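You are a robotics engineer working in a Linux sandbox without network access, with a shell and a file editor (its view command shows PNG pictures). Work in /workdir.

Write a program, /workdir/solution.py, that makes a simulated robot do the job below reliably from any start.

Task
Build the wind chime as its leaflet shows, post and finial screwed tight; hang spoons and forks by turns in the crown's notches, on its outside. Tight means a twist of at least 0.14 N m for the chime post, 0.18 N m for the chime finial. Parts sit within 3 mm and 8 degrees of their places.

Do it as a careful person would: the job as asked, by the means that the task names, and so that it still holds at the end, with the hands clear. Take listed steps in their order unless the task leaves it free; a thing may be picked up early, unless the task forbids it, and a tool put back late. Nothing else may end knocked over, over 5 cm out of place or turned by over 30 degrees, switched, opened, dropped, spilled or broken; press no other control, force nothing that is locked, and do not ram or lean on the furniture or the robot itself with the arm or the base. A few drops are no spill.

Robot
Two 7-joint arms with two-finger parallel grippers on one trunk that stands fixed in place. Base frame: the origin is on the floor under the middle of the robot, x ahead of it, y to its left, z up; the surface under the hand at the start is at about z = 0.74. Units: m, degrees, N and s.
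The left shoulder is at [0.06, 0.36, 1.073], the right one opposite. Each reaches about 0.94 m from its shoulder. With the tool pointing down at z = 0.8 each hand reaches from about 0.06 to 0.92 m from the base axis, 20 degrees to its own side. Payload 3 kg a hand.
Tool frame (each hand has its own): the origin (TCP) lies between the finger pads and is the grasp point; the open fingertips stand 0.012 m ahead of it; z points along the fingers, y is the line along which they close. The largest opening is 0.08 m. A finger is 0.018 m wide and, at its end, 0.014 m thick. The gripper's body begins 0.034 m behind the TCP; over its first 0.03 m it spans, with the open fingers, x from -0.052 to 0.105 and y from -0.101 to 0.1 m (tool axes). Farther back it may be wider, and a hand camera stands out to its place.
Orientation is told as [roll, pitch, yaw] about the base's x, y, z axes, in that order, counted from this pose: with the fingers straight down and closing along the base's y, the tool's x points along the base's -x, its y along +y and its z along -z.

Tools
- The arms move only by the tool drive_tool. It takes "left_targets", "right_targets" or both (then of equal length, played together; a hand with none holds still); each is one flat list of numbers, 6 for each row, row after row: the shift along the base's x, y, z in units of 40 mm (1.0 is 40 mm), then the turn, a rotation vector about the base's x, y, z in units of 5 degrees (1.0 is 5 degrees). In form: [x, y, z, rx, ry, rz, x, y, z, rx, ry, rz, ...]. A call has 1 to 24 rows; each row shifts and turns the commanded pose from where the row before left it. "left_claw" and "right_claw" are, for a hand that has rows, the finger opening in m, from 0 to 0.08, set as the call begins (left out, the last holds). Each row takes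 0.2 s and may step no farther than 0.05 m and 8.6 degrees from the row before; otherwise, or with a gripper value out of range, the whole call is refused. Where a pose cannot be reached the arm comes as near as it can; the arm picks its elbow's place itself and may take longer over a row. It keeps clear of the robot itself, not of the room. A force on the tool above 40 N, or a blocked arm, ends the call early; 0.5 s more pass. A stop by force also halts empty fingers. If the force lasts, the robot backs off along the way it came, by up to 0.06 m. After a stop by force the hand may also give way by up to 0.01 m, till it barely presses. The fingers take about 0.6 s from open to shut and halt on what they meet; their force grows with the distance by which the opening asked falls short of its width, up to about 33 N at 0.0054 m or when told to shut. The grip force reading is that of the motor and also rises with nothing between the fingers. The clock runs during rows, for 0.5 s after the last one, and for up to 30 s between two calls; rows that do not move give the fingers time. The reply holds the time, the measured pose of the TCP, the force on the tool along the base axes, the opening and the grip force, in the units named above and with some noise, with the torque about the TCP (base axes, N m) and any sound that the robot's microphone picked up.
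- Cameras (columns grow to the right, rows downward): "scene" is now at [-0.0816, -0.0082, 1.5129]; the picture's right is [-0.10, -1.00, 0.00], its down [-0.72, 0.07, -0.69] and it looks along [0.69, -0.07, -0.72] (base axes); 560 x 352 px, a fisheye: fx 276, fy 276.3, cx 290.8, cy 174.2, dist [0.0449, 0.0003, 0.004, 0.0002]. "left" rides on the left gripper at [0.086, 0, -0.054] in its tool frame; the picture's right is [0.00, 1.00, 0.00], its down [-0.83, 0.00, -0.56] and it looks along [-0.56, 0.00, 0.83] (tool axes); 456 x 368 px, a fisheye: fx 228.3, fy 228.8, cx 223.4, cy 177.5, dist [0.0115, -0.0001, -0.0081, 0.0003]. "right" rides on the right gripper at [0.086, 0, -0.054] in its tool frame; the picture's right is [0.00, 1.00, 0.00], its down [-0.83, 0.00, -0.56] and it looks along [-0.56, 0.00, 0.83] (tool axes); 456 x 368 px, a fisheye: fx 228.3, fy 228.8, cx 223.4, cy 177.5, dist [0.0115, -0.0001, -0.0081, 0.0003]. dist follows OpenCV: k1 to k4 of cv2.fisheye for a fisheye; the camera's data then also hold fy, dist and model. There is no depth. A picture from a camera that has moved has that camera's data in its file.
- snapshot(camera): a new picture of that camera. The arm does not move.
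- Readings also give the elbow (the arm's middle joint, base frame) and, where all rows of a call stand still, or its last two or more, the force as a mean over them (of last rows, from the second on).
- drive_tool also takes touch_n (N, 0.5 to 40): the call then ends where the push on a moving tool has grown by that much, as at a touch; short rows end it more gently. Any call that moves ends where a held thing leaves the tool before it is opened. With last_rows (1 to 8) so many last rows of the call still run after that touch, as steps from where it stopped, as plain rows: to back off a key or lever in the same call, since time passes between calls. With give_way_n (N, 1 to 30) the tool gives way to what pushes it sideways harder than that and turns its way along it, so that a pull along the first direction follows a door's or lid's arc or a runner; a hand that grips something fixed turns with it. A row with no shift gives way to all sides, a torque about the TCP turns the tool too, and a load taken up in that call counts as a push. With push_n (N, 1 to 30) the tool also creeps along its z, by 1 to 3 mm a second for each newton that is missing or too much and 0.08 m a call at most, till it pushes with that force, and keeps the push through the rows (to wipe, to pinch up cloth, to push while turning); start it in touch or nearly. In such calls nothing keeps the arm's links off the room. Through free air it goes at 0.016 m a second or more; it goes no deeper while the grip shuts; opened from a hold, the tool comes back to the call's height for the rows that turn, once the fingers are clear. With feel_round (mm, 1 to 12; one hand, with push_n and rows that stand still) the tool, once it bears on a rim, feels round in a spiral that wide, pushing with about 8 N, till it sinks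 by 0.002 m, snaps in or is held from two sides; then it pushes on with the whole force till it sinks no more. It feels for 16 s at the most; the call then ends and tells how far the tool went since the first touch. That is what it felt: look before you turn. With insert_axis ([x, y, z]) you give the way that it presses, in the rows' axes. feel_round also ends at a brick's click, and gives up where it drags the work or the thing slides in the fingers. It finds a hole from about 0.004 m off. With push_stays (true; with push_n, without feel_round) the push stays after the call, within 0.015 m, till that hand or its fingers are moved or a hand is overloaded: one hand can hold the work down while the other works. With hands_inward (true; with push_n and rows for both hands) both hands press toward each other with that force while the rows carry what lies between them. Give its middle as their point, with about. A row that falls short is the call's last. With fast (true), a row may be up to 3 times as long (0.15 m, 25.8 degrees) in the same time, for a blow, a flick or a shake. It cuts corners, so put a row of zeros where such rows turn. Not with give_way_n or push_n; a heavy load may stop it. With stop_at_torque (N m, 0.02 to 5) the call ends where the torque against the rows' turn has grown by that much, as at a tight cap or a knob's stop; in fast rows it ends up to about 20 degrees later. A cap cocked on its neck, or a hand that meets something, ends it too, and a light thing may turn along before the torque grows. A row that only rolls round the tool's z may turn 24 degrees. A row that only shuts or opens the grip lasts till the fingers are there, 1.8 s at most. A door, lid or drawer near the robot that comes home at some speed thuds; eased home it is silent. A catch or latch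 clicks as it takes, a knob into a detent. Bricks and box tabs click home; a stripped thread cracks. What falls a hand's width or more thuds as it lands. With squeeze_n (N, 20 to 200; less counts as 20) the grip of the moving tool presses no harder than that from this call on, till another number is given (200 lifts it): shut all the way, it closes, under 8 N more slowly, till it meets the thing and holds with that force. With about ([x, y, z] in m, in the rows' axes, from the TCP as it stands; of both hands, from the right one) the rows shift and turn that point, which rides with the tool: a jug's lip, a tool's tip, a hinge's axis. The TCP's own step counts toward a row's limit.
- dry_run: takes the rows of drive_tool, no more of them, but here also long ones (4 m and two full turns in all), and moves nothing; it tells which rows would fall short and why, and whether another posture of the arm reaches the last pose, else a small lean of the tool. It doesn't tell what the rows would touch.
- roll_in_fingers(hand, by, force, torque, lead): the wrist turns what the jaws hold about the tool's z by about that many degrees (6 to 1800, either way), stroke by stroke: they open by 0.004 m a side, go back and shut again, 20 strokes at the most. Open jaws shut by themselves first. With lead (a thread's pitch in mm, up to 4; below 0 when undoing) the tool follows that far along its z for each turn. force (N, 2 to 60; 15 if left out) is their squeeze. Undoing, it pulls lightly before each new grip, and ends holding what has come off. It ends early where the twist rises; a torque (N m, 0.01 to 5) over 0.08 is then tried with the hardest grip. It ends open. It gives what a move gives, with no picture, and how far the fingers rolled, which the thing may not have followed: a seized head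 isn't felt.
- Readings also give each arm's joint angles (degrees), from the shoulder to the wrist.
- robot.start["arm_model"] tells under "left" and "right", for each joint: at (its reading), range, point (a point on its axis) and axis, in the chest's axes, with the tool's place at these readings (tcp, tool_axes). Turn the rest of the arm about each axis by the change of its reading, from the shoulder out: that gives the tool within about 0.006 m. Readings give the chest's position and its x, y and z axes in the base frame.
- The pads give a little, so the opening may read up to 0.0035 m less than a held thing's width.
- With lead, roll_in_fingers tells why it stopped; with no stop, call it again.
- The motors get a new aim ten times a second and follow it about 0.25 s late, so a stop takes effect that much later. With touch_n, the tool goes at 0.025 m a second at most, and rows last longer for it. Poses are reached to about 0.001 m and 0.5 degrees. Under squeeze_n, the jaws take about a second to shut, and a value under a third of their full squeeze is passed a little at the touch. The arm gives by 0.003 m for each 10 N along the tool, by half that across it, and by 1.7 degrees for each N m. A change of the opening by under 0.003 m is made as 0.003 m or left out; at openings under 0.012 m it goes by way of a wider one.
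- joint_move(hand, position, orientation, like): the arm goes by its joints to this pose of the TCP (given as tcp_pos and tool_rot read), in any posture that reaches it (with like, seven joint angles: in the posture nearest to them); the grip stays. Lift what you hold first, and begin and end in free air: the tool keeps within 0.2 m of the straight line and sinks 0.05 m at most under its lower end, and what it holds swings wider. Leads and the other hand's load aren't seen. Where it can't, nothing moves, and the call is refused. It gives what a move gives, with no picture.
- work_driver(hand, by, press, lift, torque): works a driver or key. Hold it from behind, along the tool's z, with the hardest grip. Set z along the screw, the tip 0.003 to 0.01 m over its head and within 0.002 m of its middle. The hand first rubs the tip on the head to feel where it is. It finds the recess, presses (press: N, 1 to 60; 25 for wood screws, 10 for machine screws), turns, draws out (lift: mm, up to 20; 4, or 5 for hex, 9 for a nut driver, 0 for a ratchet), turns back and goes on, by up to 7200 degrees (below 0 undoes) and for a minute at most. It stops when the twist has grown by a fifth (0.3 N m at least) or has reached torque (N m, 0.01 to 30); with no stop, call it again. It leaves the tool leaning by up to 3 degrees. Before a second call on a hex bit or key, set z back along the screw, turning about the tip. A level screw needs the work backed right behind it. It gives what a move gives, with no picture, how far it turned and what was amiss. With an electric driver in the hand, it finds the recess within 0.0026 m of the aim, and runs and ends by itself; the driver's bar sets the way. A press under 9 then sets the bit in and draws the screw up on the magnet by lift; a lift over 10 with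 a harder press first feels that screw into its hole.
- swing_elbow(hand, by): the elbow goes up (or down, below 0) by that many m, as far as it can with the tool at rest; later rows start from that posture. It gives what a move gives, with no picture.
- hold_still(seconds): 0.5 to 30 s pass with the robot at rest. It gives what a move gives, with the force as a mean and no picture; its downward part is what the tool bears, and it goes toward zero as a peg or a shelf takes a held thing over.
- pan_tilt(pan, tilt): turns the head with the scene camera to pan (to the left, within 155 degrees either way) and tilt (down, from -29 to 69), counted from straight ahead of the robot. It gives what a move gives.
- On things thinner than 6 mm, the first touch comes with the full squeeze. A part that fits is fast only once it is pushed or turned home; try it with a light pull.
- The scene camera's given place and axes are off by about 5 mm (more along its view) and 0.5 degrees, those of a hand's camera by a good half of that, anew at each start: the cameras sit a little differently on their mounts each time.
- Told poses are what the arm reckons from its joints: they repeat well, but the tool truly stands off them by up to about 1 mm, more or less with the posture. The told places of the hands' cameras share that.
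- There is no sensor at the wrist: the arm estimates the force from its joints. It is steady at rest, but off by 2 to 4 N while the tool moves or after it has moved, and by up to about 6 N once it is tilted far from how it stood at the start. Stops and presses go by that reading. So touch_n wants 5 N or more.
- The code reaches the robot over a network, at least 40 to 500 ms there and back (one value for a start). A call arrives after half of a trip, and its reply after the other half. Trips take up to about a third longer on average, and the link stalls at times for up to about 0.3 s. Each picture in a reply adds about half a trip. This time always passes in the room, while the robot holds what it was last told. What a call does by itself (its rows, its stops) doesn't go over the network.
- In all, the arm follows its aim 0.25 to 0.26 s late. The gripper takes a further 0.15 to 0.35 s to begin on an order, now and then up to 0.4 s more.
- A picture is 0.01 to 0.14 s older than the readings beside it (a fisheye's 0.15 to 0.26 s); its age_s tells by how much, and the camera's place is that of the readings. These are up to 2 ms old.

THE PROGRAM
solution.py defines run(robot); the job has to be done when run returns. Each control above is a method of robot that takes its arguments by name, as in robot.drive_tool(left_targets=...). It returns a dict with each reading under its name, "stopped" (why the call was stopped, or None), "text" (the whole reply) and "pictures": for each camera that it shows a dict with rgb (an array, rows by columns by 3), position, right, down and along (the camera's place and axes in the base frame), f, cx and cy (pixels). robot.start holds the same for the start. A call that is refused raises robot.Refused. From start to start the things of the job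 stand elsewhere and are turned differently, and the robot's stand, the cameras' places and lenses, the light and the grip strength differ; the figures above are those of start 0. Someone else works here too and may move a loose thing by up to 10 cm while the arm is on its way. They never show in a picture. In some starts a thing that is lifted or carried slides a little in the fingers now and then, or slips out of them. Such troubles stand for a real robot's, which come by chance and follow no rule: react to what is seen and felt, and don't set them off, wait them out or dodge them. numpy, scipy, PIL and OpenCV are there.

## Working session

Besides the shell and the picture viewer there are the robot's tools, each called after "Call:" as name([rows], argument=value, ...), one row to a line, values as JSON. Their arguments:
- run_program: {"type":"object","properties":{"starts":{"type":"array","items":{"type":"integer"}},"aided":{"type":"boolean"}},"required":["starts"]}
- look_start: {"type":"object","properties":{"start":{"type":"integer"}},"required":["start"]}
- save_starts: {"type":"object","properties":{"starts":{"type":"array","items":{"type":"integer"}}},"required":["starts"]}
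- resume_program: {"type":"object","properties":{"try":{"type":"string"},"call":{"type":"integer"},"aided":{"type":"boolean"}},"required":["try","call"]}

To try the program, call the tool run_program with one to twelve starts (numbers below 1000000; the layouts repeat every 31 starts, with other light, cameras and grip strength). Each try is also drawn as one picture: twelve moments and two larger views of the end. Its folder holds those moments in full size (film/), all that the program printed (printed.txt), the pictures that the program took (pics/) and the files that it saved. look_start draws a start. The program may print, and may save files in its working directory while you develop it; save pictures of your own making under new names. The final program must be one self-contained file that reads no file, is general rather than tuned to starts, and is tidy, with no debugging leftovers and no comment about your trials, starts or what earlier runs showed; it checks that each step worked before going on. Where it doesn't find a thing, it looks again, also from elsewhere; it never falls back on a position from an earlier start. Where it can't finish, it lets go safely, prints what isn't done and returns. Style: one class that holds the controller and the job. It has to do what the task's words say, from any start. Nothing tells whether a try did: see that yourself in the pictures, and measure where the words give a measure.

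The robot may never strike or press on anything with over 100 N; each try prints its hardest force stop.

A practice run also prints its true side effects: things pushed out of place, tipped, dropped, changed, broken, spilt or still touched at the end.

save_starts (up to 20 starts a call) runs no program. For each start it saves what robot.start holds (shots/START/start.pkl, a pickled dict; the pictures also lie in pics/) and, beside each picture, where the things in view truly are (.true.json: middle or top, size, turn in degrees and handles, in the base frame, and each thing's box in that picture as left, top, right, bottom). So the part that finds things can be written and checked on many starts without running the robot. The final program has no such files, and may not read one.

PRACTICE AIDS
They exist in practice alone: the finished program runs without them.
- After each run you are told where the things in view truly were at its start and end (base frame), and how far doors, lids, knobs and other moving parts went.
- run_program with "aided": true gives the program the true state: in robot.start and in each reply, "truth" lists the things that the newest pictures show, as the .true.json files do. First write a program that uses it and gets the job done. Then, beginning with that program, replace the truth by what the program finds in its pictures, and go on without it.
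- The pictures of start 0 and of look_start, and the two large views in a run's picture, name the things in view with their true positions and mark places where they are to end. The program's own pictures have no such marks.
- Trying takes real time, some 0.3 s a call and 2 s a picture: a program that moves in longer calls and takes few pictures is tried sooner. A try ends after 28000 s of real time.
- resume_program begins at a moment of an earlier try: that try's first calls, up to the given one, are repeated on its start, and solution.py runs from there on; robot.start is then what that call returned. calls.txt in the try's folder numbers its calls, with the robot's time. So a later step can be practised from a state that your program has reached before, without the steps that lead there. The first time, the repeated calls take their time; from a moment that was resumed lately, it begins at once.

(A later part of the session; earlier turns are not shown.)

```bash
cd /workdir && ls && wc -l src/* dev/*.py && cat dev/build.sh dev/tr.sh
```

```text
dev
pics
runs
shots
solution.py
src
start0
tmp
    52 src/a_head.py
   331 src/b_see.py
    92 src/c_shapes.py
    88 src/d_room.py
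   359 src/e_robot.py
   607 src/f_job.py
    45 dev/base.py
    59 dev/debug.py
    11 dev/e1.py
    23 dev/e10.py
    37 dev/e11.py
    19 dev/e2.py
    26 dev/e3.py
    16 dev/e4.py
    13 dev/e5.py
    19 dev/e6.py
    21 dev/e7.py
    43 dev/e8.py
    26 dev/e9.py
    12 dev/ed.py
    26 dev/kin.py
    72 dev/mock.py
    35 dev/old_shapes.py
    10 dev/r.py
    32 dev/t1.py
     9 dev/t10.py
    19 dev/t11.py
    25 dev/t12.py
    16 dev/t13.py
    18 dev/t14.py
     9 dev/t15.py
    33 dev/t16.py
    12 dev/t17.py
    11 dev/t18.py
    15 dev/t19.py
    41 dev/t2.py
     9 dev/t20.py
     9 dev/t21.py
    12 dev/t22.py
     8 dev/t23.py
    19 dev/t3.py
    10 dev/t4.py
    22 dev/t5.py
    15 dev/t6.py
    22 dev/t7.py
    14 dev/t8.py
     5 dev/t9.py
    70 dev/tools.py
    36 dev/v.py
  2533 total
#!/bin/bash
cd /workdir
if [ "$1" = final ]; then cat src/*.py | grep -v '# DEV$' > solution.py
else cat src/*.py dev/debug.py $2 > solution.py; fi
python -c "import ast;ast.parse(open('/workdir/solution.py').read())" && wc -l solution.py
#!/bin/bash
# tr.sh run before after nth
f=/workdir/runs/$1/log.txt
grep -v 'stops so far' $f | grep -v 'joints allow' | grep -v '^      view' | sed -e 's/drive //' -e 's/, / /g' -e 's/the commanded pose.*//' -e 's/the force on the tool changed by as much as was asked/TOUCH/' -e 's/^ *//' > /workdir/tmp/l.txt
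n=$(grep -n '^Trouble' /workdir/tmp/l.txt | sed -n "${4:-1}p" | cut -d: -f1)
echo "== $1"; sed -n "$((n-${2:-8})),$((n+${3:-0}))p" /workdir/tmp/l.txt | cut -c1-170
```

```bash
cd /workdir && cat src/a_head.py src/b_see.py
```

```text
"""Builds the wind chime of the leaflet and hangs its spoons and forks."""
import itertools

import cv2
import numpy as np
from scipy import ndimage, spatial
from scipy.spatial.transform import Rotation

MM = 0.001
TABLE = 0.74
GRID = 0.004
UP = np.array([0.0, 0.0, 1.0])
FINGERS_DOWN = np.diag([-1.0, 1.0, -1.0])


# ---------------------------------------------------------------- geometry

def unit(v):
    return v / (np.linalg.norm(v, axis=-1, keepdims=True) + 1e-12)


def turn(axis, degrees):
    return cv2.Rodrigues(np.asarray(axis, float) * np.radians(degrees))[0]


def rotation_vector(matrix):
    return Rotation.from_matrix(matrix).as_rotvec(degrees=True)


def heading(degrees):
    return np.array([np.cos(np.radians(degrees)), np.sin(np.radians(degrees)), 0.0])


def bearing(v):
    return np.degrees(np.arctan2(v[1], v[0]))


def wrap(degrees, period=360):
    return (degrees + period / 2) % period - period / 2


def at_height(point, z):
    return np.array([point[0], point[1], z])


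def apart(a, b):
    return float(np.hypot(a[0] - b[0], a[1] - b[1]))


def stance(yaw=0.0, lean=0.0):
    """Tool axes with the camera looking toward `yaw` and the fingers leaning that way."""
    return turn(UP, yaw) @ turn([0, 1, 0], -lean) @ FINGERS_DOWN


# ---------------------------------------------------------------- pictures

def make_view(picture, tcp, tool, width, mount, cloth=None):
    view = {key: picture[key] for key in ("f", "fy", "cx", "cy", "dist")}
    view["rgb"] = cv2.GaussianBlur(picture["rgb"].astype(np.float32), (0, 0), 0.6)
    view.update(tcp=tcp, tool=tool, width=width, colours={})
    view["cloth"] = cloth_colour(view).astype(np.float32) if cloth is None else cloth
    return mount_view(view, mount)


def mount_view(view, mount):
    view["eye"] = view["tcp"] + view["tool"] @ mount[0]
    view["axes"] = mount[1] @ view["tool"].T
    return view


def project(view, points):
    x, y, z = np.moveaxis((points - view["eye"]) @ view["axes"].T, -1, 0)
    r = np.hypot(x, y) + 1e-12
    t = np.arctan2(r, z)
    k, s = view["dist"], np.minimum(t, 1.3) ** 2
    scale = t * (1 + s * (k[0] + s * (k[1] + s * (k[2] + s * k[3])))) / r
    return np.stack([view["cx"] + view["f"] * x * scale, view["cy"] + view["fy"] * y * scale], -1)


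def sample(image, pixels):
    """Interpolates a picture at an array of pixels with two leading axes."""
    pixels = pixels.astype(np.float32)
    return cv2.remap(image, pixels[..., 0], pixels[..., 1], cv2.INTER_LINEAR,
                     borderMode=cv2.BORDER_REPLICATE)


def in_sight(view, points):
    """Tells which points are in the picture and not behind the camera's own hand."""
    u, v = np.moveaxis(project(view, points), -1, 0)
    rows, columns = view["rgb"].shape[:2]
    seen = (u > 4) & (u < columns - 5) & (v > 4) & (v < rows - 5)
    seen &= np.hypot(u - view["cx"], v - view["cy"]) < view["f"]
    eye = (view["eye"] - view["tcp"]) @ view["tool"]
    ray = (points - view["eye"]) @ view["tool"]
    for x in (0.0105, 0.0, -0.0105):
        share = (x - eye[0]) / np.minimum(ray[..., 0], -1e-6)
        y = np.abs(eye[1] + share * ray[..., 1]) - view["width"] / 2
        z = eye[2] + share * ray[..., 2]
        rise = np.clip(-0.007 - z, 0, 1)
        finger = (z < 0.0135) & (y > -0.001 + 0.6 * rise) & (y < 0.016 + np.clip(0.005 - z, 0, 0.018))
        seen &= ~((share < 1) & (finger | (z < -0.027)))
    return seen


# ---------------------------------------------------------------- outlines

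def lathe_outline(profile, eye, step):
    """Points and tangents of the creases and contours that `eye` sees of a turned body."""
    r, z = profile.T
    along = unit(np.diff(profile, axis=0))
    normal = np.stack([along[:, 1], -along[:, 0]], 1)
    reach, side = np.hypot(eye[0], eye[1]) + 1e-9, np.arctan2(eye[1], eye[0])
    offset = normal[:, 1] * (eye[2] - z[:-1]) - normal[:, 0] * r[:-1]
    points, tangents = [], []
    for i in range(1, len(r) - 1):
        angle = np.linspace(-np.pi, np.pi, max(10, int(2 * np.pi * r[i] / step)), endpoint=False)
        front = normal[i - 1:i + 1, :1] * reach * np.cos(angle) + offset[i - 1:i + 1, None] > 0
        sharp = along[i - 1] @ along[i] < 0.75
        angle = side + angle[front.any(0) if sharp else front[0] != front[1]]
        cos, sin = np.cos(angle), np.sin(angle)
        points.append(np.stack([r[i] * cos, r[i] * sin, np.full_like(cos, z[i])], 1))
        tangents.append(np.stack([-sin, cos, 0 * cos], 1))
    for i in np.flatnonzero(np.abs(offset) < normal[:, 0] * reach * np.sign(normal[:, 0])):
        count = int(np.linalg.norm(profile[i + 1] - profile[i]) / step + 0.5)
        rz = profile[i] + np.outer((np.arange(count) + 0.5) / max(count, 1), profile[i + 1] - profile[i])
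        for sign in (-1, 1) if along[i, 1] > 0 else ():
            angle = side + sign * np.arccos(-offset[i] / (normal[i, 0] * reach))
            spread = np.array([[np.cos(angle), np.sin(angle), 0], [0, 0, 1]])
            points.append(rz @ spread)
            tangents.append(np.tile(along[i] @ spread, (count, 1)))
    points, tangents = np.vstack(points), np.vstack(tangents)
    clear = ~behind_lathe(profile, points, eye)
    return points[clear], tangents[clear]


def behind_lathe(profile, points, eye):
    top = np.argmax(profile[:, 1])
    r, z = profile[1:top + 1].T
    z = np.maximum.accumulate(z) + np.arange(top) * 1e-7
    steps = np.geomspace(0.001, 0.15, 28)[:, None, None]
    path = points + steps * unit(eye - points)
    radius = np.interp(path[..., 2], z, r, left=0, right=0)
    return (np.hypot(path[..., 0], path[..., 1]) < radius - 0.0004).any(0)


def along_wires(wires, step):
    """Evenly spaced points and their tangents on straight edges."""
    span = wires[:, 1] - wires[:, 0]
    count = np.maximum(np.linalg.norm(span, axis=1) // step, 1).astype(int)
    index = np.repeat(np.arange(len(wires)), count)
    share = (np.arange(len(index)) - (np.cumsum(count) - count)[index] + 0.5) / count[index]
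    return wires[index, 0] + share[:, None] * span[index], unit(span)[index]


def outline(view, thing):
    """The edges of a thing that a view should show: points, pixels and unit normals."""
    shape, place, axes = thing["shape"], thing["place"], thing["axes"]
    eye = (view["eye"] - place) @ axes
    step = max(2.5 * np.linalg.norm(eye) / view["f"], 0.0008)
    wires = shape.get("wires", np.zeros((0, 4, 3)))
    front = (wires[:, 2:] * (eye - wires[:, :1])).sum(-1) > 0
    points, tangents = along_wires(wires[front[:, 0] != front[:, 1]], step)
    if "profile" in shape:
        clear = ~behind_lathe(shape["profile"], points, eye)
        more = lathe_outline(shape["profile"], eye, step)
        points, tangents = np.vstack([points[clear], more[0]]), np.vstack([tangents[clear], more[1]])
    points, tangents = place + points @ axes.T, tangents @ axes.T
    seen = in_sight(view, points)
    for other in thing.get("behind", ()):
        local = [(p - other["place"]) @ other["axes"] for p in (points, view["eye"])]
        seen &= ~behind_lathe(other["shape"]["profile"], *local)
    points, tangents = points[seen], tangents[seen]
    pixels = project(view, points)
    return points, pixels, unit(project(view, points + 1e-4 * tangents) - pixels) @ [[0, 1], [-1, 0]]


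def edge_strength(view, pixels, normals, offsets):
    """Colour contrast across each edge point, at the given offsets along its normal."""
    across = pixels[:, None] + offsets[:, None] * normals[:, None]
    half, aside = 0.6 * normals[:, None], normals[:, None] @ [[0, 0.8], [-0.8, 0]]
    a, b = (sample(view["rgb"], across + s * half + aside) + sample(view["rgb"], across + s * half - aside)
            for s in (-1, 1))
    return np.linalg.norm(a - b, axis=-1) / np.sqrt(np.linalg.norm(a + b, axis=-1) + 60)


def edge_pull(view, thing, reach):
    """For each edge point: its place, pixels per metre across it, offset to the edge, weight."""
    points, pixels, normals = outline(view, thing)
    if len(points) < 3:
        return np.zeros((0, 3)), np.zeros((0, 3)), np.zeros(0), np.zeros(0)
    offsets = np.arange(-np.ceil(reach * 2) - 2, np.ceil(reach * 2) + 3) / 2
    strength = edge_strength(view, pixels, normals, offsets)
    left, middle, right = strength[:, :-2], strength[:, 1:-1], strength[:, 2:]
    peak = (middle >= left) & (middle > right)
    where = offsets[1:-1] + 0.25 * (right - left) / np.maximum(2 * middle - left - right, 1e-6)
    merit = peak * middle / (middle + 0.8) * np.clip(1 - (where / (reach + 0.5)) ** 2, 0, 1) ** 2
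    best = np.arange(len(points)), merit.argmax(1)
    gain = np.stack([((project(view, points + 1e-4 * e) - pixels) * normals).sum(1) for e in np.eye(3)], 1)
    return points, gain * 1e4, np.where(merit[best] > 0, where[best], 0), merit[best]


def fit(views, things, reaches=(4, 3, 2, 2, 1.5, 1.5), mount=None):
    """Moves the things, and the camera's mount if given, till their outlines lie on the edges.

    A thing's "slack" tells how far it may shift (m) and turn (degrees) along the base axes.
    """
    size = 6 * len(things) + 6
    slack = np.concatenate([t["slack"] for t in things] + [[0.004] * 3 + [0.5] * 3 if mount else [0] * 6])
    slack = slack * np.tile(np.repeat([1, np.pi / 180], 3), len(things) + 1)
    moved = np.zeros(size)
    for reach in reaches:
        matrix, target = np.eye(size), -moved
        for k, thing in enumerate(things):
            merits = []
            for view in views:
                points, gain, offset, merit = edge_pull(view, thing, reach)
                rows = np.zeros((len(points), size))
                rows[:, 6 * k:6 * k + 6] = np.c_[gain, np.cross(points - thing["place"], gain)]
                rows[:, -6:] = -np.c_[gain @ view["tool"], np.cross(points - view["eye"], gain) @ view["tool"]]
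                rows *= slack
                weight = merit * 150 / (len(points) + 50)
                matrix += rows.T @ (rows * weight[:, None])
                target = target + rows.T @ (weight * offset)
                merits.append(merit)
            merits = np.concatenate(merits)
            thing["support"] = float(merits.sum() / max(len(merits), 15))
        change = np.linalg.solve(matrix, target)
        moved += change
        change = (change * slack).reshape(-1, 2, 3)
        for thing, (shift, spin) in zip(things, change):
            thing["place"] = thing["place"] + shift
            thing["axes"] = cv2.Rodrigues(spin)[0] @ thing["axes"]
        if mount:
            mount[:] = mount[0] + change[-1, 0], mount[1] @ cv2.Rodrigues(change[-1, 1])[0].T
            for view in views:
                mount_view(view, mount)


# ---------------------------------------------------------------- searching

def colour_map(view, colour):
    """How much each pixel looks like one of the job's materials, from 0 to 1."""
    if colour not in view["colours"]:
        red, green, blue = np.moveaxis(np.log(view["rgb"] + 4) - view["cloth"], -1, 0)
        u, v = red - green, blue - green
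        margins = {
            "cloth": [0.11 - np.abs(u), 0.13 - np.abs(v), green + 0.9],
            "wood": [u - 0.14, 0.46 - u, -0.11 - v, v + 0.45, green],
            "teal": [-0.2 - u],
            "copper": [u + 0.33 * v - 0.33],
            "brass": [-0.2 - v - 0.8 * u, -0.25 - v],
            "silver": [u + v - 0.08, 0.36 - u, u + 0.1, green + 0.3],
            "iron": [u + v - 0.08, 0.36 - u, u, 0.05 - green],
        }[colour]
        view["colours"][colour] = np.clip(0.5 + np.min(margins, axis=0) / 0.08, 0, 1).astype(np.float32)
    return view["colours"][colour]


def cloth_colour(view):
    """The logarithm of the green table top's colour, to judge the other colours by."""
    logs = np.log(view["rgb"] + 4).reshape(-1, 3)
    u, v = logs[:, 0] - logs[:, 1], logs[:, 2] - logs[:, 1]
    green = (np.abs(u + 0.02) < 0.18) & (np.abs(v + 0.2) < 0.2) & (u + v < -0.11) & (logs[:, 1] > 3.6)
    return np.median(logs[green], axis=0) if green.sum() > 500 else np.log([95, 95, 78])


def ground_grid(low, high, step):
    x, y = (np.arange(a, b + step / 2, step) for a, b in zip(low, high))
    return np.stack(np.meshgrid(x, y, [0.0], indexing="ij"), -1)[:, :, 0]


def colour_plan(views, colour, points):
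    """Sums over the views how much a grid of points has the colour, and how often it is seen."""
    seen = [in_sight(view, points).astype(np.float32) for view in views]
    shown = [sample(colour_map(view, colour), project(view, points)) for view in views]
    return np.sum(np.multiply(seen, shown), axis=0), np.sum(seen, axis=0)


def peaks(score, size, count):
    found = np.argwhere((score == ndimage.maximum_filter(score, size)) & (score > 0.12))
    return sorted(map(tuple, found), key=lambda index: -score[index])[:count]


def round_candidates(views, shape, low, high, count):
    """Places between two corners where the colours lie as a round part's would."""
    step, border = 0.003, 0.1
    grid = ground_grid(np.subtract(low, border), np.add(high, border), step)
    radius = np.hypot(*np.mgrid[-32:33, -32:33]) * step / MM
    score = 0
    for z, *rings in shape["rings"]:
        total, seen = colour_plan(views, shape["colour"], grid + (TABLE + 0.004 + z * MM) * UP)
        for inner, outer, weight in rings:
            kernel = ((radius >= inner) & (radius <= outer)).astype(np.float32)
            kernel /= kernel.sum()
            score = score + weight * cv2.filter2D(total, -1, kernel) / (cv2.filter2D(seen, -1, kernel) + 0.3)
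    score = score * ((grid[..., :2] >= low) & (grid[..., :2] <= high)).all(-1) / len(shape["rings"])
    return [(grid[index] + (TABLE + 0.004) * UP, 0.0, score[index]) for index in peaks(score, 9, count)]


def plate_candidates(views, shape, low, high, count):
    """Places and headings at which a wooden plate of the shape's size lies on the cloth."""
    step, border = 0.005, 0.22
    grid = ground_grid(np.subtract(low, border), np.add(high, border), step) + (TABLE + 0.008) * UP
    wood, seen = colour_plan(views, "wood", grid)
    cloth = colour_plan(views, "cloth", grid)[0]
    plan = (wood - cloth) / (seen + 0.3)
    offsets = np.moveaxis(np.mgrid[-44:45, -44:45], 0, -1) * step
    yaws, scores = np.arange(-90, 90, 4.0), []
    for yaw in yaws:
        beyond = (np.abs(offsets @ turn(UP, yaw)[:2, :2]) - shape["half"]).max(-1)
        kernel = (-np.sign(beyond) * (np.abs(beyond) < 0.02)).astype(np.float32)
        scores.append(cv2.filter2D(plan, -1, kernel / np.abs(kernel).sum()))
    score = np.max(scores, axis=0) * ((grid[..., :2] >= low) & (grid[..., :2] <= high)).all(-1)
    best = np.argmax(scores, axis=0)
    return [(at_height(grid[index], TABLE), yaws[best[index]], score[index]) for index in peaks(score, 11, count)]


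# ---------------------------------------------------------------- silhouettes

CELL, CELLS = 0.0007, 96


def colour_window(view, colour, middle):
    """A square facing the camera round a point: the eye, the axes, where it has the colour, where it is seen."""
    along = unit(middle - view["eye"])
    across = unit(np.cross(view["axes"][1], along))
    axes = np.array([across, np.cross(along, across), along])
    cells = middle + (np.stack(np.meshgrid(*[np.arange(CELLS)] * 2), -1) - CELLS / 2) * CELL @ axes[:2]
    mask = sample(colour_map(view, colour), project(view, cells)) > 0.5
    mask = ndimage.binary_opening(ndimage.binary_fill_holes(ndimage.binary_closing(mask, iterations=3)), iterations=2)
    return view["eye"], axes * [[1], [1], [CELL / np.linalg.norm(middle - view["eye"])]], mask, in_sight(view, cells)


def rings_of(thing):
    angle = np.linspace(0, 2 * np.pi, 16, endpoint=False)
    r, z = thing["shape"]["profile"][1:, :, None].transpose(1, 0, 2)
    r = r - CELL / 2
    return thing["place"] + np.stack([r * np.cos(angle), r * np.sin(angle), z + 0 * angle], -1) @ thing["axes"].T


def overlap(windows, thing):
    """The share of a turned body's silhouettes and the windows' coloured patches that they have in common."""
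    rings, common, total = rings_of(thing), 0, 200
    for eye, axes, mask, seen in windows:
        local = (rings - eye) @ axes.T
        cells = ((local[..., :2] / local[..., 2:] + CELLS / 2) * 16).astype(np.int32)
        shadow = np.zeros((CELLS, CELLS), np.uint8)
        for pair in zip(cells, cells[1:]):
            cv2.fillConvexPoly(shadow, cv2.convexHull(np.vstack(pair)), 1, shift=4)
        common += np.count_nonzero(shadow & mask & seen)
        total += np.count_nonzero((shadow | mask) & seen)
    return common / total


def rested(thing, pose, floor):
    """The finial on a floor, from the place of its knurl's middle and its axis's bearing and tilt."""
    axes = turn(UP, pose[2]) @ turn([0, 1, 0], pose[3])
    thing = dict(thing, place=at_height(pose, 0) - KNURL * axes[:, 2], axes=axes, pose=np.array(pose))
    return dict(thing, place=thing["place"] + (floor - rings_of(thing)[:4, :, 2].min()) * UP)


def finial_pose(views, thing, floor, anew):
    """Fits the finial, whose glints mislead an outline, by its silhouette; `anew` tries all ways it may rest."""
    middle = thing["place"] + KNURL * thing["axes"][:, 2]
    windows = [colour_window(view, "brass", middle) for view in views]
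    ways = [(0, 0), *itertools.product(range(0, 360, 30), (90, 119))] if anew else [thing["pose"][2:]]
    things = [rested(thing, (*middle[:2], *way), floor) for way in ways]
    for step, count in ((3, 5), (1.5, 2), (0.7, 1), (0.3, 1)):
        for thing in things:
            best, before = overlap(windows, thing), -1
            steps = step * np.diag([MM, MM, 4, 3])[:{0: 2, 90: 3}.get(thing["pose"][3], 4)]
            while best > before + 0.002:
                before = best
                for change in np.vstack([steps, -steps]):
                    trial = rested(thing, thing["pose"] + change, floor)
                    merit = overlap(windows, trial)
                    if merit > best and (change[3] == 0 or 100 < trial["pose"][3] < 123):
                        best = merit
                        thing.update(trial)
            thing["support"] = best ** 2
        things.sort(key=lambda other: -other["support"])
        things = [other for k, other in enumerate(things) if k < count or not other["pose"][3]]
    return things[0]
```

```bash
cd /workdir && cat src/c_shapes.py src/d_room.py
```

```text
# ---------------------------------------------------------------- the parts, in mm

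def lathe(*profile, bore=False):
    """A turned body from its radii and heights, bottom to top."""
    top = profile[-1][1]
    end = [(4, top), (4, top - 1)] if bore else [(0, top)]
    return np.array([(0, profile[0][1]), *profile, *end], float) * MM


def slab(corners, origin, first, second, thickness):
    """The edges of a flat polygon of some thickness: two ends and two face normals each."""
    first, second = np.array(first, float), np.array(second, float)
    face = np.cross(first, second)
    points = origin + np.array(corners, float) @ [first, second]
    sides = unit(np.cross(np.roll(points, -1, 0) - points, face))
    half, wires = face * thickness / 2, []
    for i, (a, b) in enumerate(zip(points, np.roll(points, -1, 0))):
        wires += [((a + s * half) * MM, (b + s * half) * MM, s * face, sides[i]) for s in (-1, 1)]
        if thickness > 5:
            wires.append(((a - half) * MM, (a + half) * MM, sides[i - 1], sides[i]))
    return np.array(wires)


def block(middle, size):
    x, y = size[0] / 2, size[1] / 2
    return slab([(-x, -y), (x, -y), (x, y), (-x, y)], np.array(middle), (1, 0, 0), (0, 1, 0), size[2])


def mirrored(half):
    return list(half) + [(-y, z) for y, z in reversed(half)]


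def crown_rim():
    """Eight notched sides; the x axis goes through a notch."""
    side = mirrored([(29, 0.5), (29, 13.7), (8.5, 13.7), (6, 8.2)])
    wires = np.vstack([slab(side, 70 * heading(a), heading(a + 90), UP, 2.5) for a in range(0, 360, 45)])
    return wires[np.abs(wires[:, 0, 2] - wires[:, 1, 2]) < 0.01]


def cutlery(lower):
    """A hanging spoon or fork from the top of its handle down; its hook points along x."""
    handle = [(2.4, -84), (2.8, -58), (4.2, -40), (6.5, -22), (7.4, -14), (7, -4), (4.5, 0)]
    wires = slab(mirrored(lower + handle), np.zeros(3), (0, 1, 0), UP, 2.3)
    wires[:, :2, 0] += np.interp(wires[:, :2, 2], [-0.084, -0.058], [0.008, 0])
    return wires


def rack():
    parts = [block((0, 0, 5), (150, 258, 10))]
    for x in (-40, 40):
        parts.append(slab(mirrored([(119, 120), (119, 132.5)]), np.array([x, 0, 0]), (0, 1, 0), UP, 2.5))
        parts += [block((x, y, 73), (16, 10, 126)) for y in (-124, 124)]
    return np.vstack(parts)


BALL = [(8, 0), (10.2, 2.5), (11.3, 5), (12, 10), (11.3, 15), (10.2, 17.3), (8, 19.6)]
SHAPES = {
    "foot": dict(profile=lathe((68, 0), (68, 6.6), (12, 22), (4, 22), (4, 34)), colour="iron",
                 rings=[(8, (10, 62, 1), (74, 86, -1))]),
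    "post": dict(profile=lathe((12, 0), (12, 28), (7.7, 35), (7.7, 50), (3.9, 50), (3.9, 233)), colour="brass",
                 rings=[(z, (0, 3.5, 1), (16, 24, -1)) for z in (20, 45, 90, 140, 190)]),
    "disc": dict(profile=lathe((41.6, 0), (41.6, 3), (11.8, 3), (11.8, 15.8), bore=True), colour="copper",
                 rings=[(5, (0, 38, 1), (47, 58, -1))]),
    "tube": dict(profile=lathe((7.8, 0), (7.8, 70), bore=True), colour="copper",
                 rings=[(z, (0, 5, 1), (16, 24, -1)) for z in (12, 35, 60)]),
    "bead": dict(profile=lathe(*BALL, bore=True), colour="teal", rings=[(10, (0, 9, 1), (18, 26, -0.7))]),
    "crown": dict(profile=lathe((11.8, 0), (11.8, 18), bore=True), wires=crown_rim(), colour="copper",
                  rings=[(9, (67, 77, 1), (0, 10, 0.4), (84, 95, -1), (30, 58, -0.4))]),
    "dome": dict(profile=lathe((29.5, 0), (29.5, 1.2), (26.5, 7.5), (19.6, 12.8), (9.8, 15.5), (9.8, 26), bore=True),
                 colour="silver", rings=[(12, (0, 24, 1), (36, 46, -1))]),
    "finial": dict(profile=lathe((8.6, 0), (8.6, 3), (13, 5.6), (13, 14.6), (5, 17.5), (7.3, 25), (1, 34)),
                   colour="brass", rings=[(10, (0, 11, 1), (24, 32, -1))]),
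    "peg": dict(profile=lathe((3.5, 0), (3.5, 16))),
    "board": dict(wires=block((0, 0, 4), (300, 250, 8)), half=(0.15, 0.125)),
    "rack": dict(wires=rack(), half=(0.075, 0.129)),
    "spoon": dict(wires=cutlery([(4, -136), (10, -129), (13.5, -114), (10.5, -99), (3, -92)])),
    "fork": dict(wires=cutlery([(9.5, -136), (10.5, -116), (9.5, -100), (3, -91)])),
}

# Height of the grasp point over a thing's base, and the thing's width there.
GRIPS = {"foot": (36, 8), "post": (215, 7.8), "disc": (19, 24), "tube": (68, 16), "bead": (14, 23.5),
         "crown": (18.5, 23.5), "dome": (28, 20), "finial": (11, 26), "spoon": (-2, 14), "fork": (-2, 14)}
# What goes on the post, with the height of its base over the foot's.
STACK = {"disc": 72, "tube": 88, "bead 1": 158, "crown": 178, "bead 2": 196, "dome": 216, "finial": 242}
STUD_TOP, POST_BASE, POST_TOP, KNURL = 0.034, 0.022, 0.255, 0.01
# Where a bore is tried on a tip, in steps ahead of and beside where the tip was seen.
PECKS = [(0, 0), (-1, 0), (1, 0), (0, 1), (0, -1), (-1, -1), (1, 1), (-1, 1), (1, -1), (-2, 0), (2, 0), (0, 2), (0, -2)]
# The tops of the handles in the rack's axes.
SLOTS = {f"{kind} {k + 1}": MM * np.array([x, y - 54 * k, 160])
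         for kind, x, y in (("spoon", -44.5, 94.5), ("fork", 35.5, 67.5)) for k in range(4)}


# ---------------------------------------------------------------- things and the room round them

def new_thing(kind, place, yaw=0.0):
    return dict(kind=kind, shape=SHAPES[kind], place=np.array(place, float), axes=turn(UP, yaw), support=0.0)


def refit(views, thing, shift, rise, tilt=0.0, spin=0.0, reaches=(4, 3, 2, 2, 1.5, 1.5)):
    """A copy of the thing fitted to the views, given how far off it may be (mm and degrees)."""
    thing = dict(thing, slack=np.array([shift * MM, shift * MM, rise * MM, tilt, tilt, spin]))
    fit(views, [thing], reaches)
    return thing


def point_of(thing, height):
    return thing["place"] + height * thing["axes"][:, 2]


def grasp_point(thing):
    return point_of(thing, GRIPS[thing["kind"]][0] * MM)


def opening_for(thing):
    return GRIPS[thing["kind"]][1] * MM + 0.016


def stands(thing):
    return thing["axes"][2, 2] > 0.9


def surface(thing):
    """Points all over a thing."""
    shape = thing["shape"]
    if "surface" not in shape:
        points = [along_wires(shape["wires"], 0.008)[0]] if "wires" in shape else []
        profile = shape.get("profile", [])
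        for a, b in zip(profile[1:], profile[2:]):
            for r, z in np.linspace(a, b, int(np.linalg.norm(b - a) / 0.006) + 1, endpoint=False):
                angle = np.linspace(0, 2 * np.pi, int(r / MM) + 4, endpoint=False)
                points.append(np.stack([r * np.cos(angle), r * np.sin(angle), np.full_like(angle, z)], 1))
        shape["surface"] = np.vstack(points)
    return thing["place"] + shape["surface"] @ thing["axes"].T


def hand_boxes(width):
    """The spans along the tool's axes of boxes round one half of a hand and its wrist."""
    w = width / 2 / MM
    return MM * np.array([
        [(-9, 9), (w, w + 14), (5, 12)], [(-9, 9), (w, w + 24), (-5, 5)], [(-11, 11), (w, w + 36), (-34, -5)],
        [(-24, 24), (0, 101), (-50, -34)], [(-32, 32), (0, 101), (-110, -50)],
        [(-52, -24), (0, 18), (-85, -41)], [(24, 96), (0, 20), (-85, -47)], [(96, 115), (0, 20), (-90, -60)],
        [(-55, 55), (0, 55), (-200, -110)], [(-90, 90), (0, 90), (-330, -200)]])


def gap(boxes, tcp, tool, points):
    """The distance from a hand's boxes to the nearest point."""
    local = (points - tcp) @ tool
    local[:, 1] = np.abs(local[:, 1])
    local = local[((local > boxes[..., 0].min(0) - 0.03) & (local < boxes[..., 1].max(0) + 0.03)).all(1)]
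    beyond = np.maximum(np.maximum(boxes[..., 0] - local[:, None], local[:, None] - boxes[..., 1]), 0)
    return float(np.sqrt((beyond ** 2).sum(-1).min(initial=0.03 ** 2)))


def corners(boxes, tcp, tool):
    local = np.array([boxes[:, [0, 1, 2], [x, 1, z]] * (1, y, 1) for x in (0, 1) for y in (-1, 1) for z in (0, 1)])
    return tcp + local.reshape(-1, 3) @ tool.T


def inside(plate, points):
    """How far points lie within the outline of the board or the rack."""
    local = (points - plate["place"]) @ plate["axes"]
    return (plate["shape"]["half"] - np.abs(local[..., :2])).min(-1)


def looseness(kind):
    """How many degrees a loose thing's tilt and heading may be off from what was last seen."""
    return {"disc": (4, 0), "dome": (2, 0), "crown": (1, 6), "board": (0, 3), "rack": (0, 3),
            "post": (0.5, 0), "spoon": (2, 2), "fork": (2, 2)}.get(kind, (0, 0))


def guesses(kind, place, yaw):
    """The ways a thing may rest at a place."""
    if kind == "crown":
        return [new_thing(kind, place, a) for a in (0, 9, 18, 27, 36)]
    if kind == "rack":
        return [new_thing(kind, place, wrap(yaw, 180))]
    return [new_thing(kind, place, yaw)]
```

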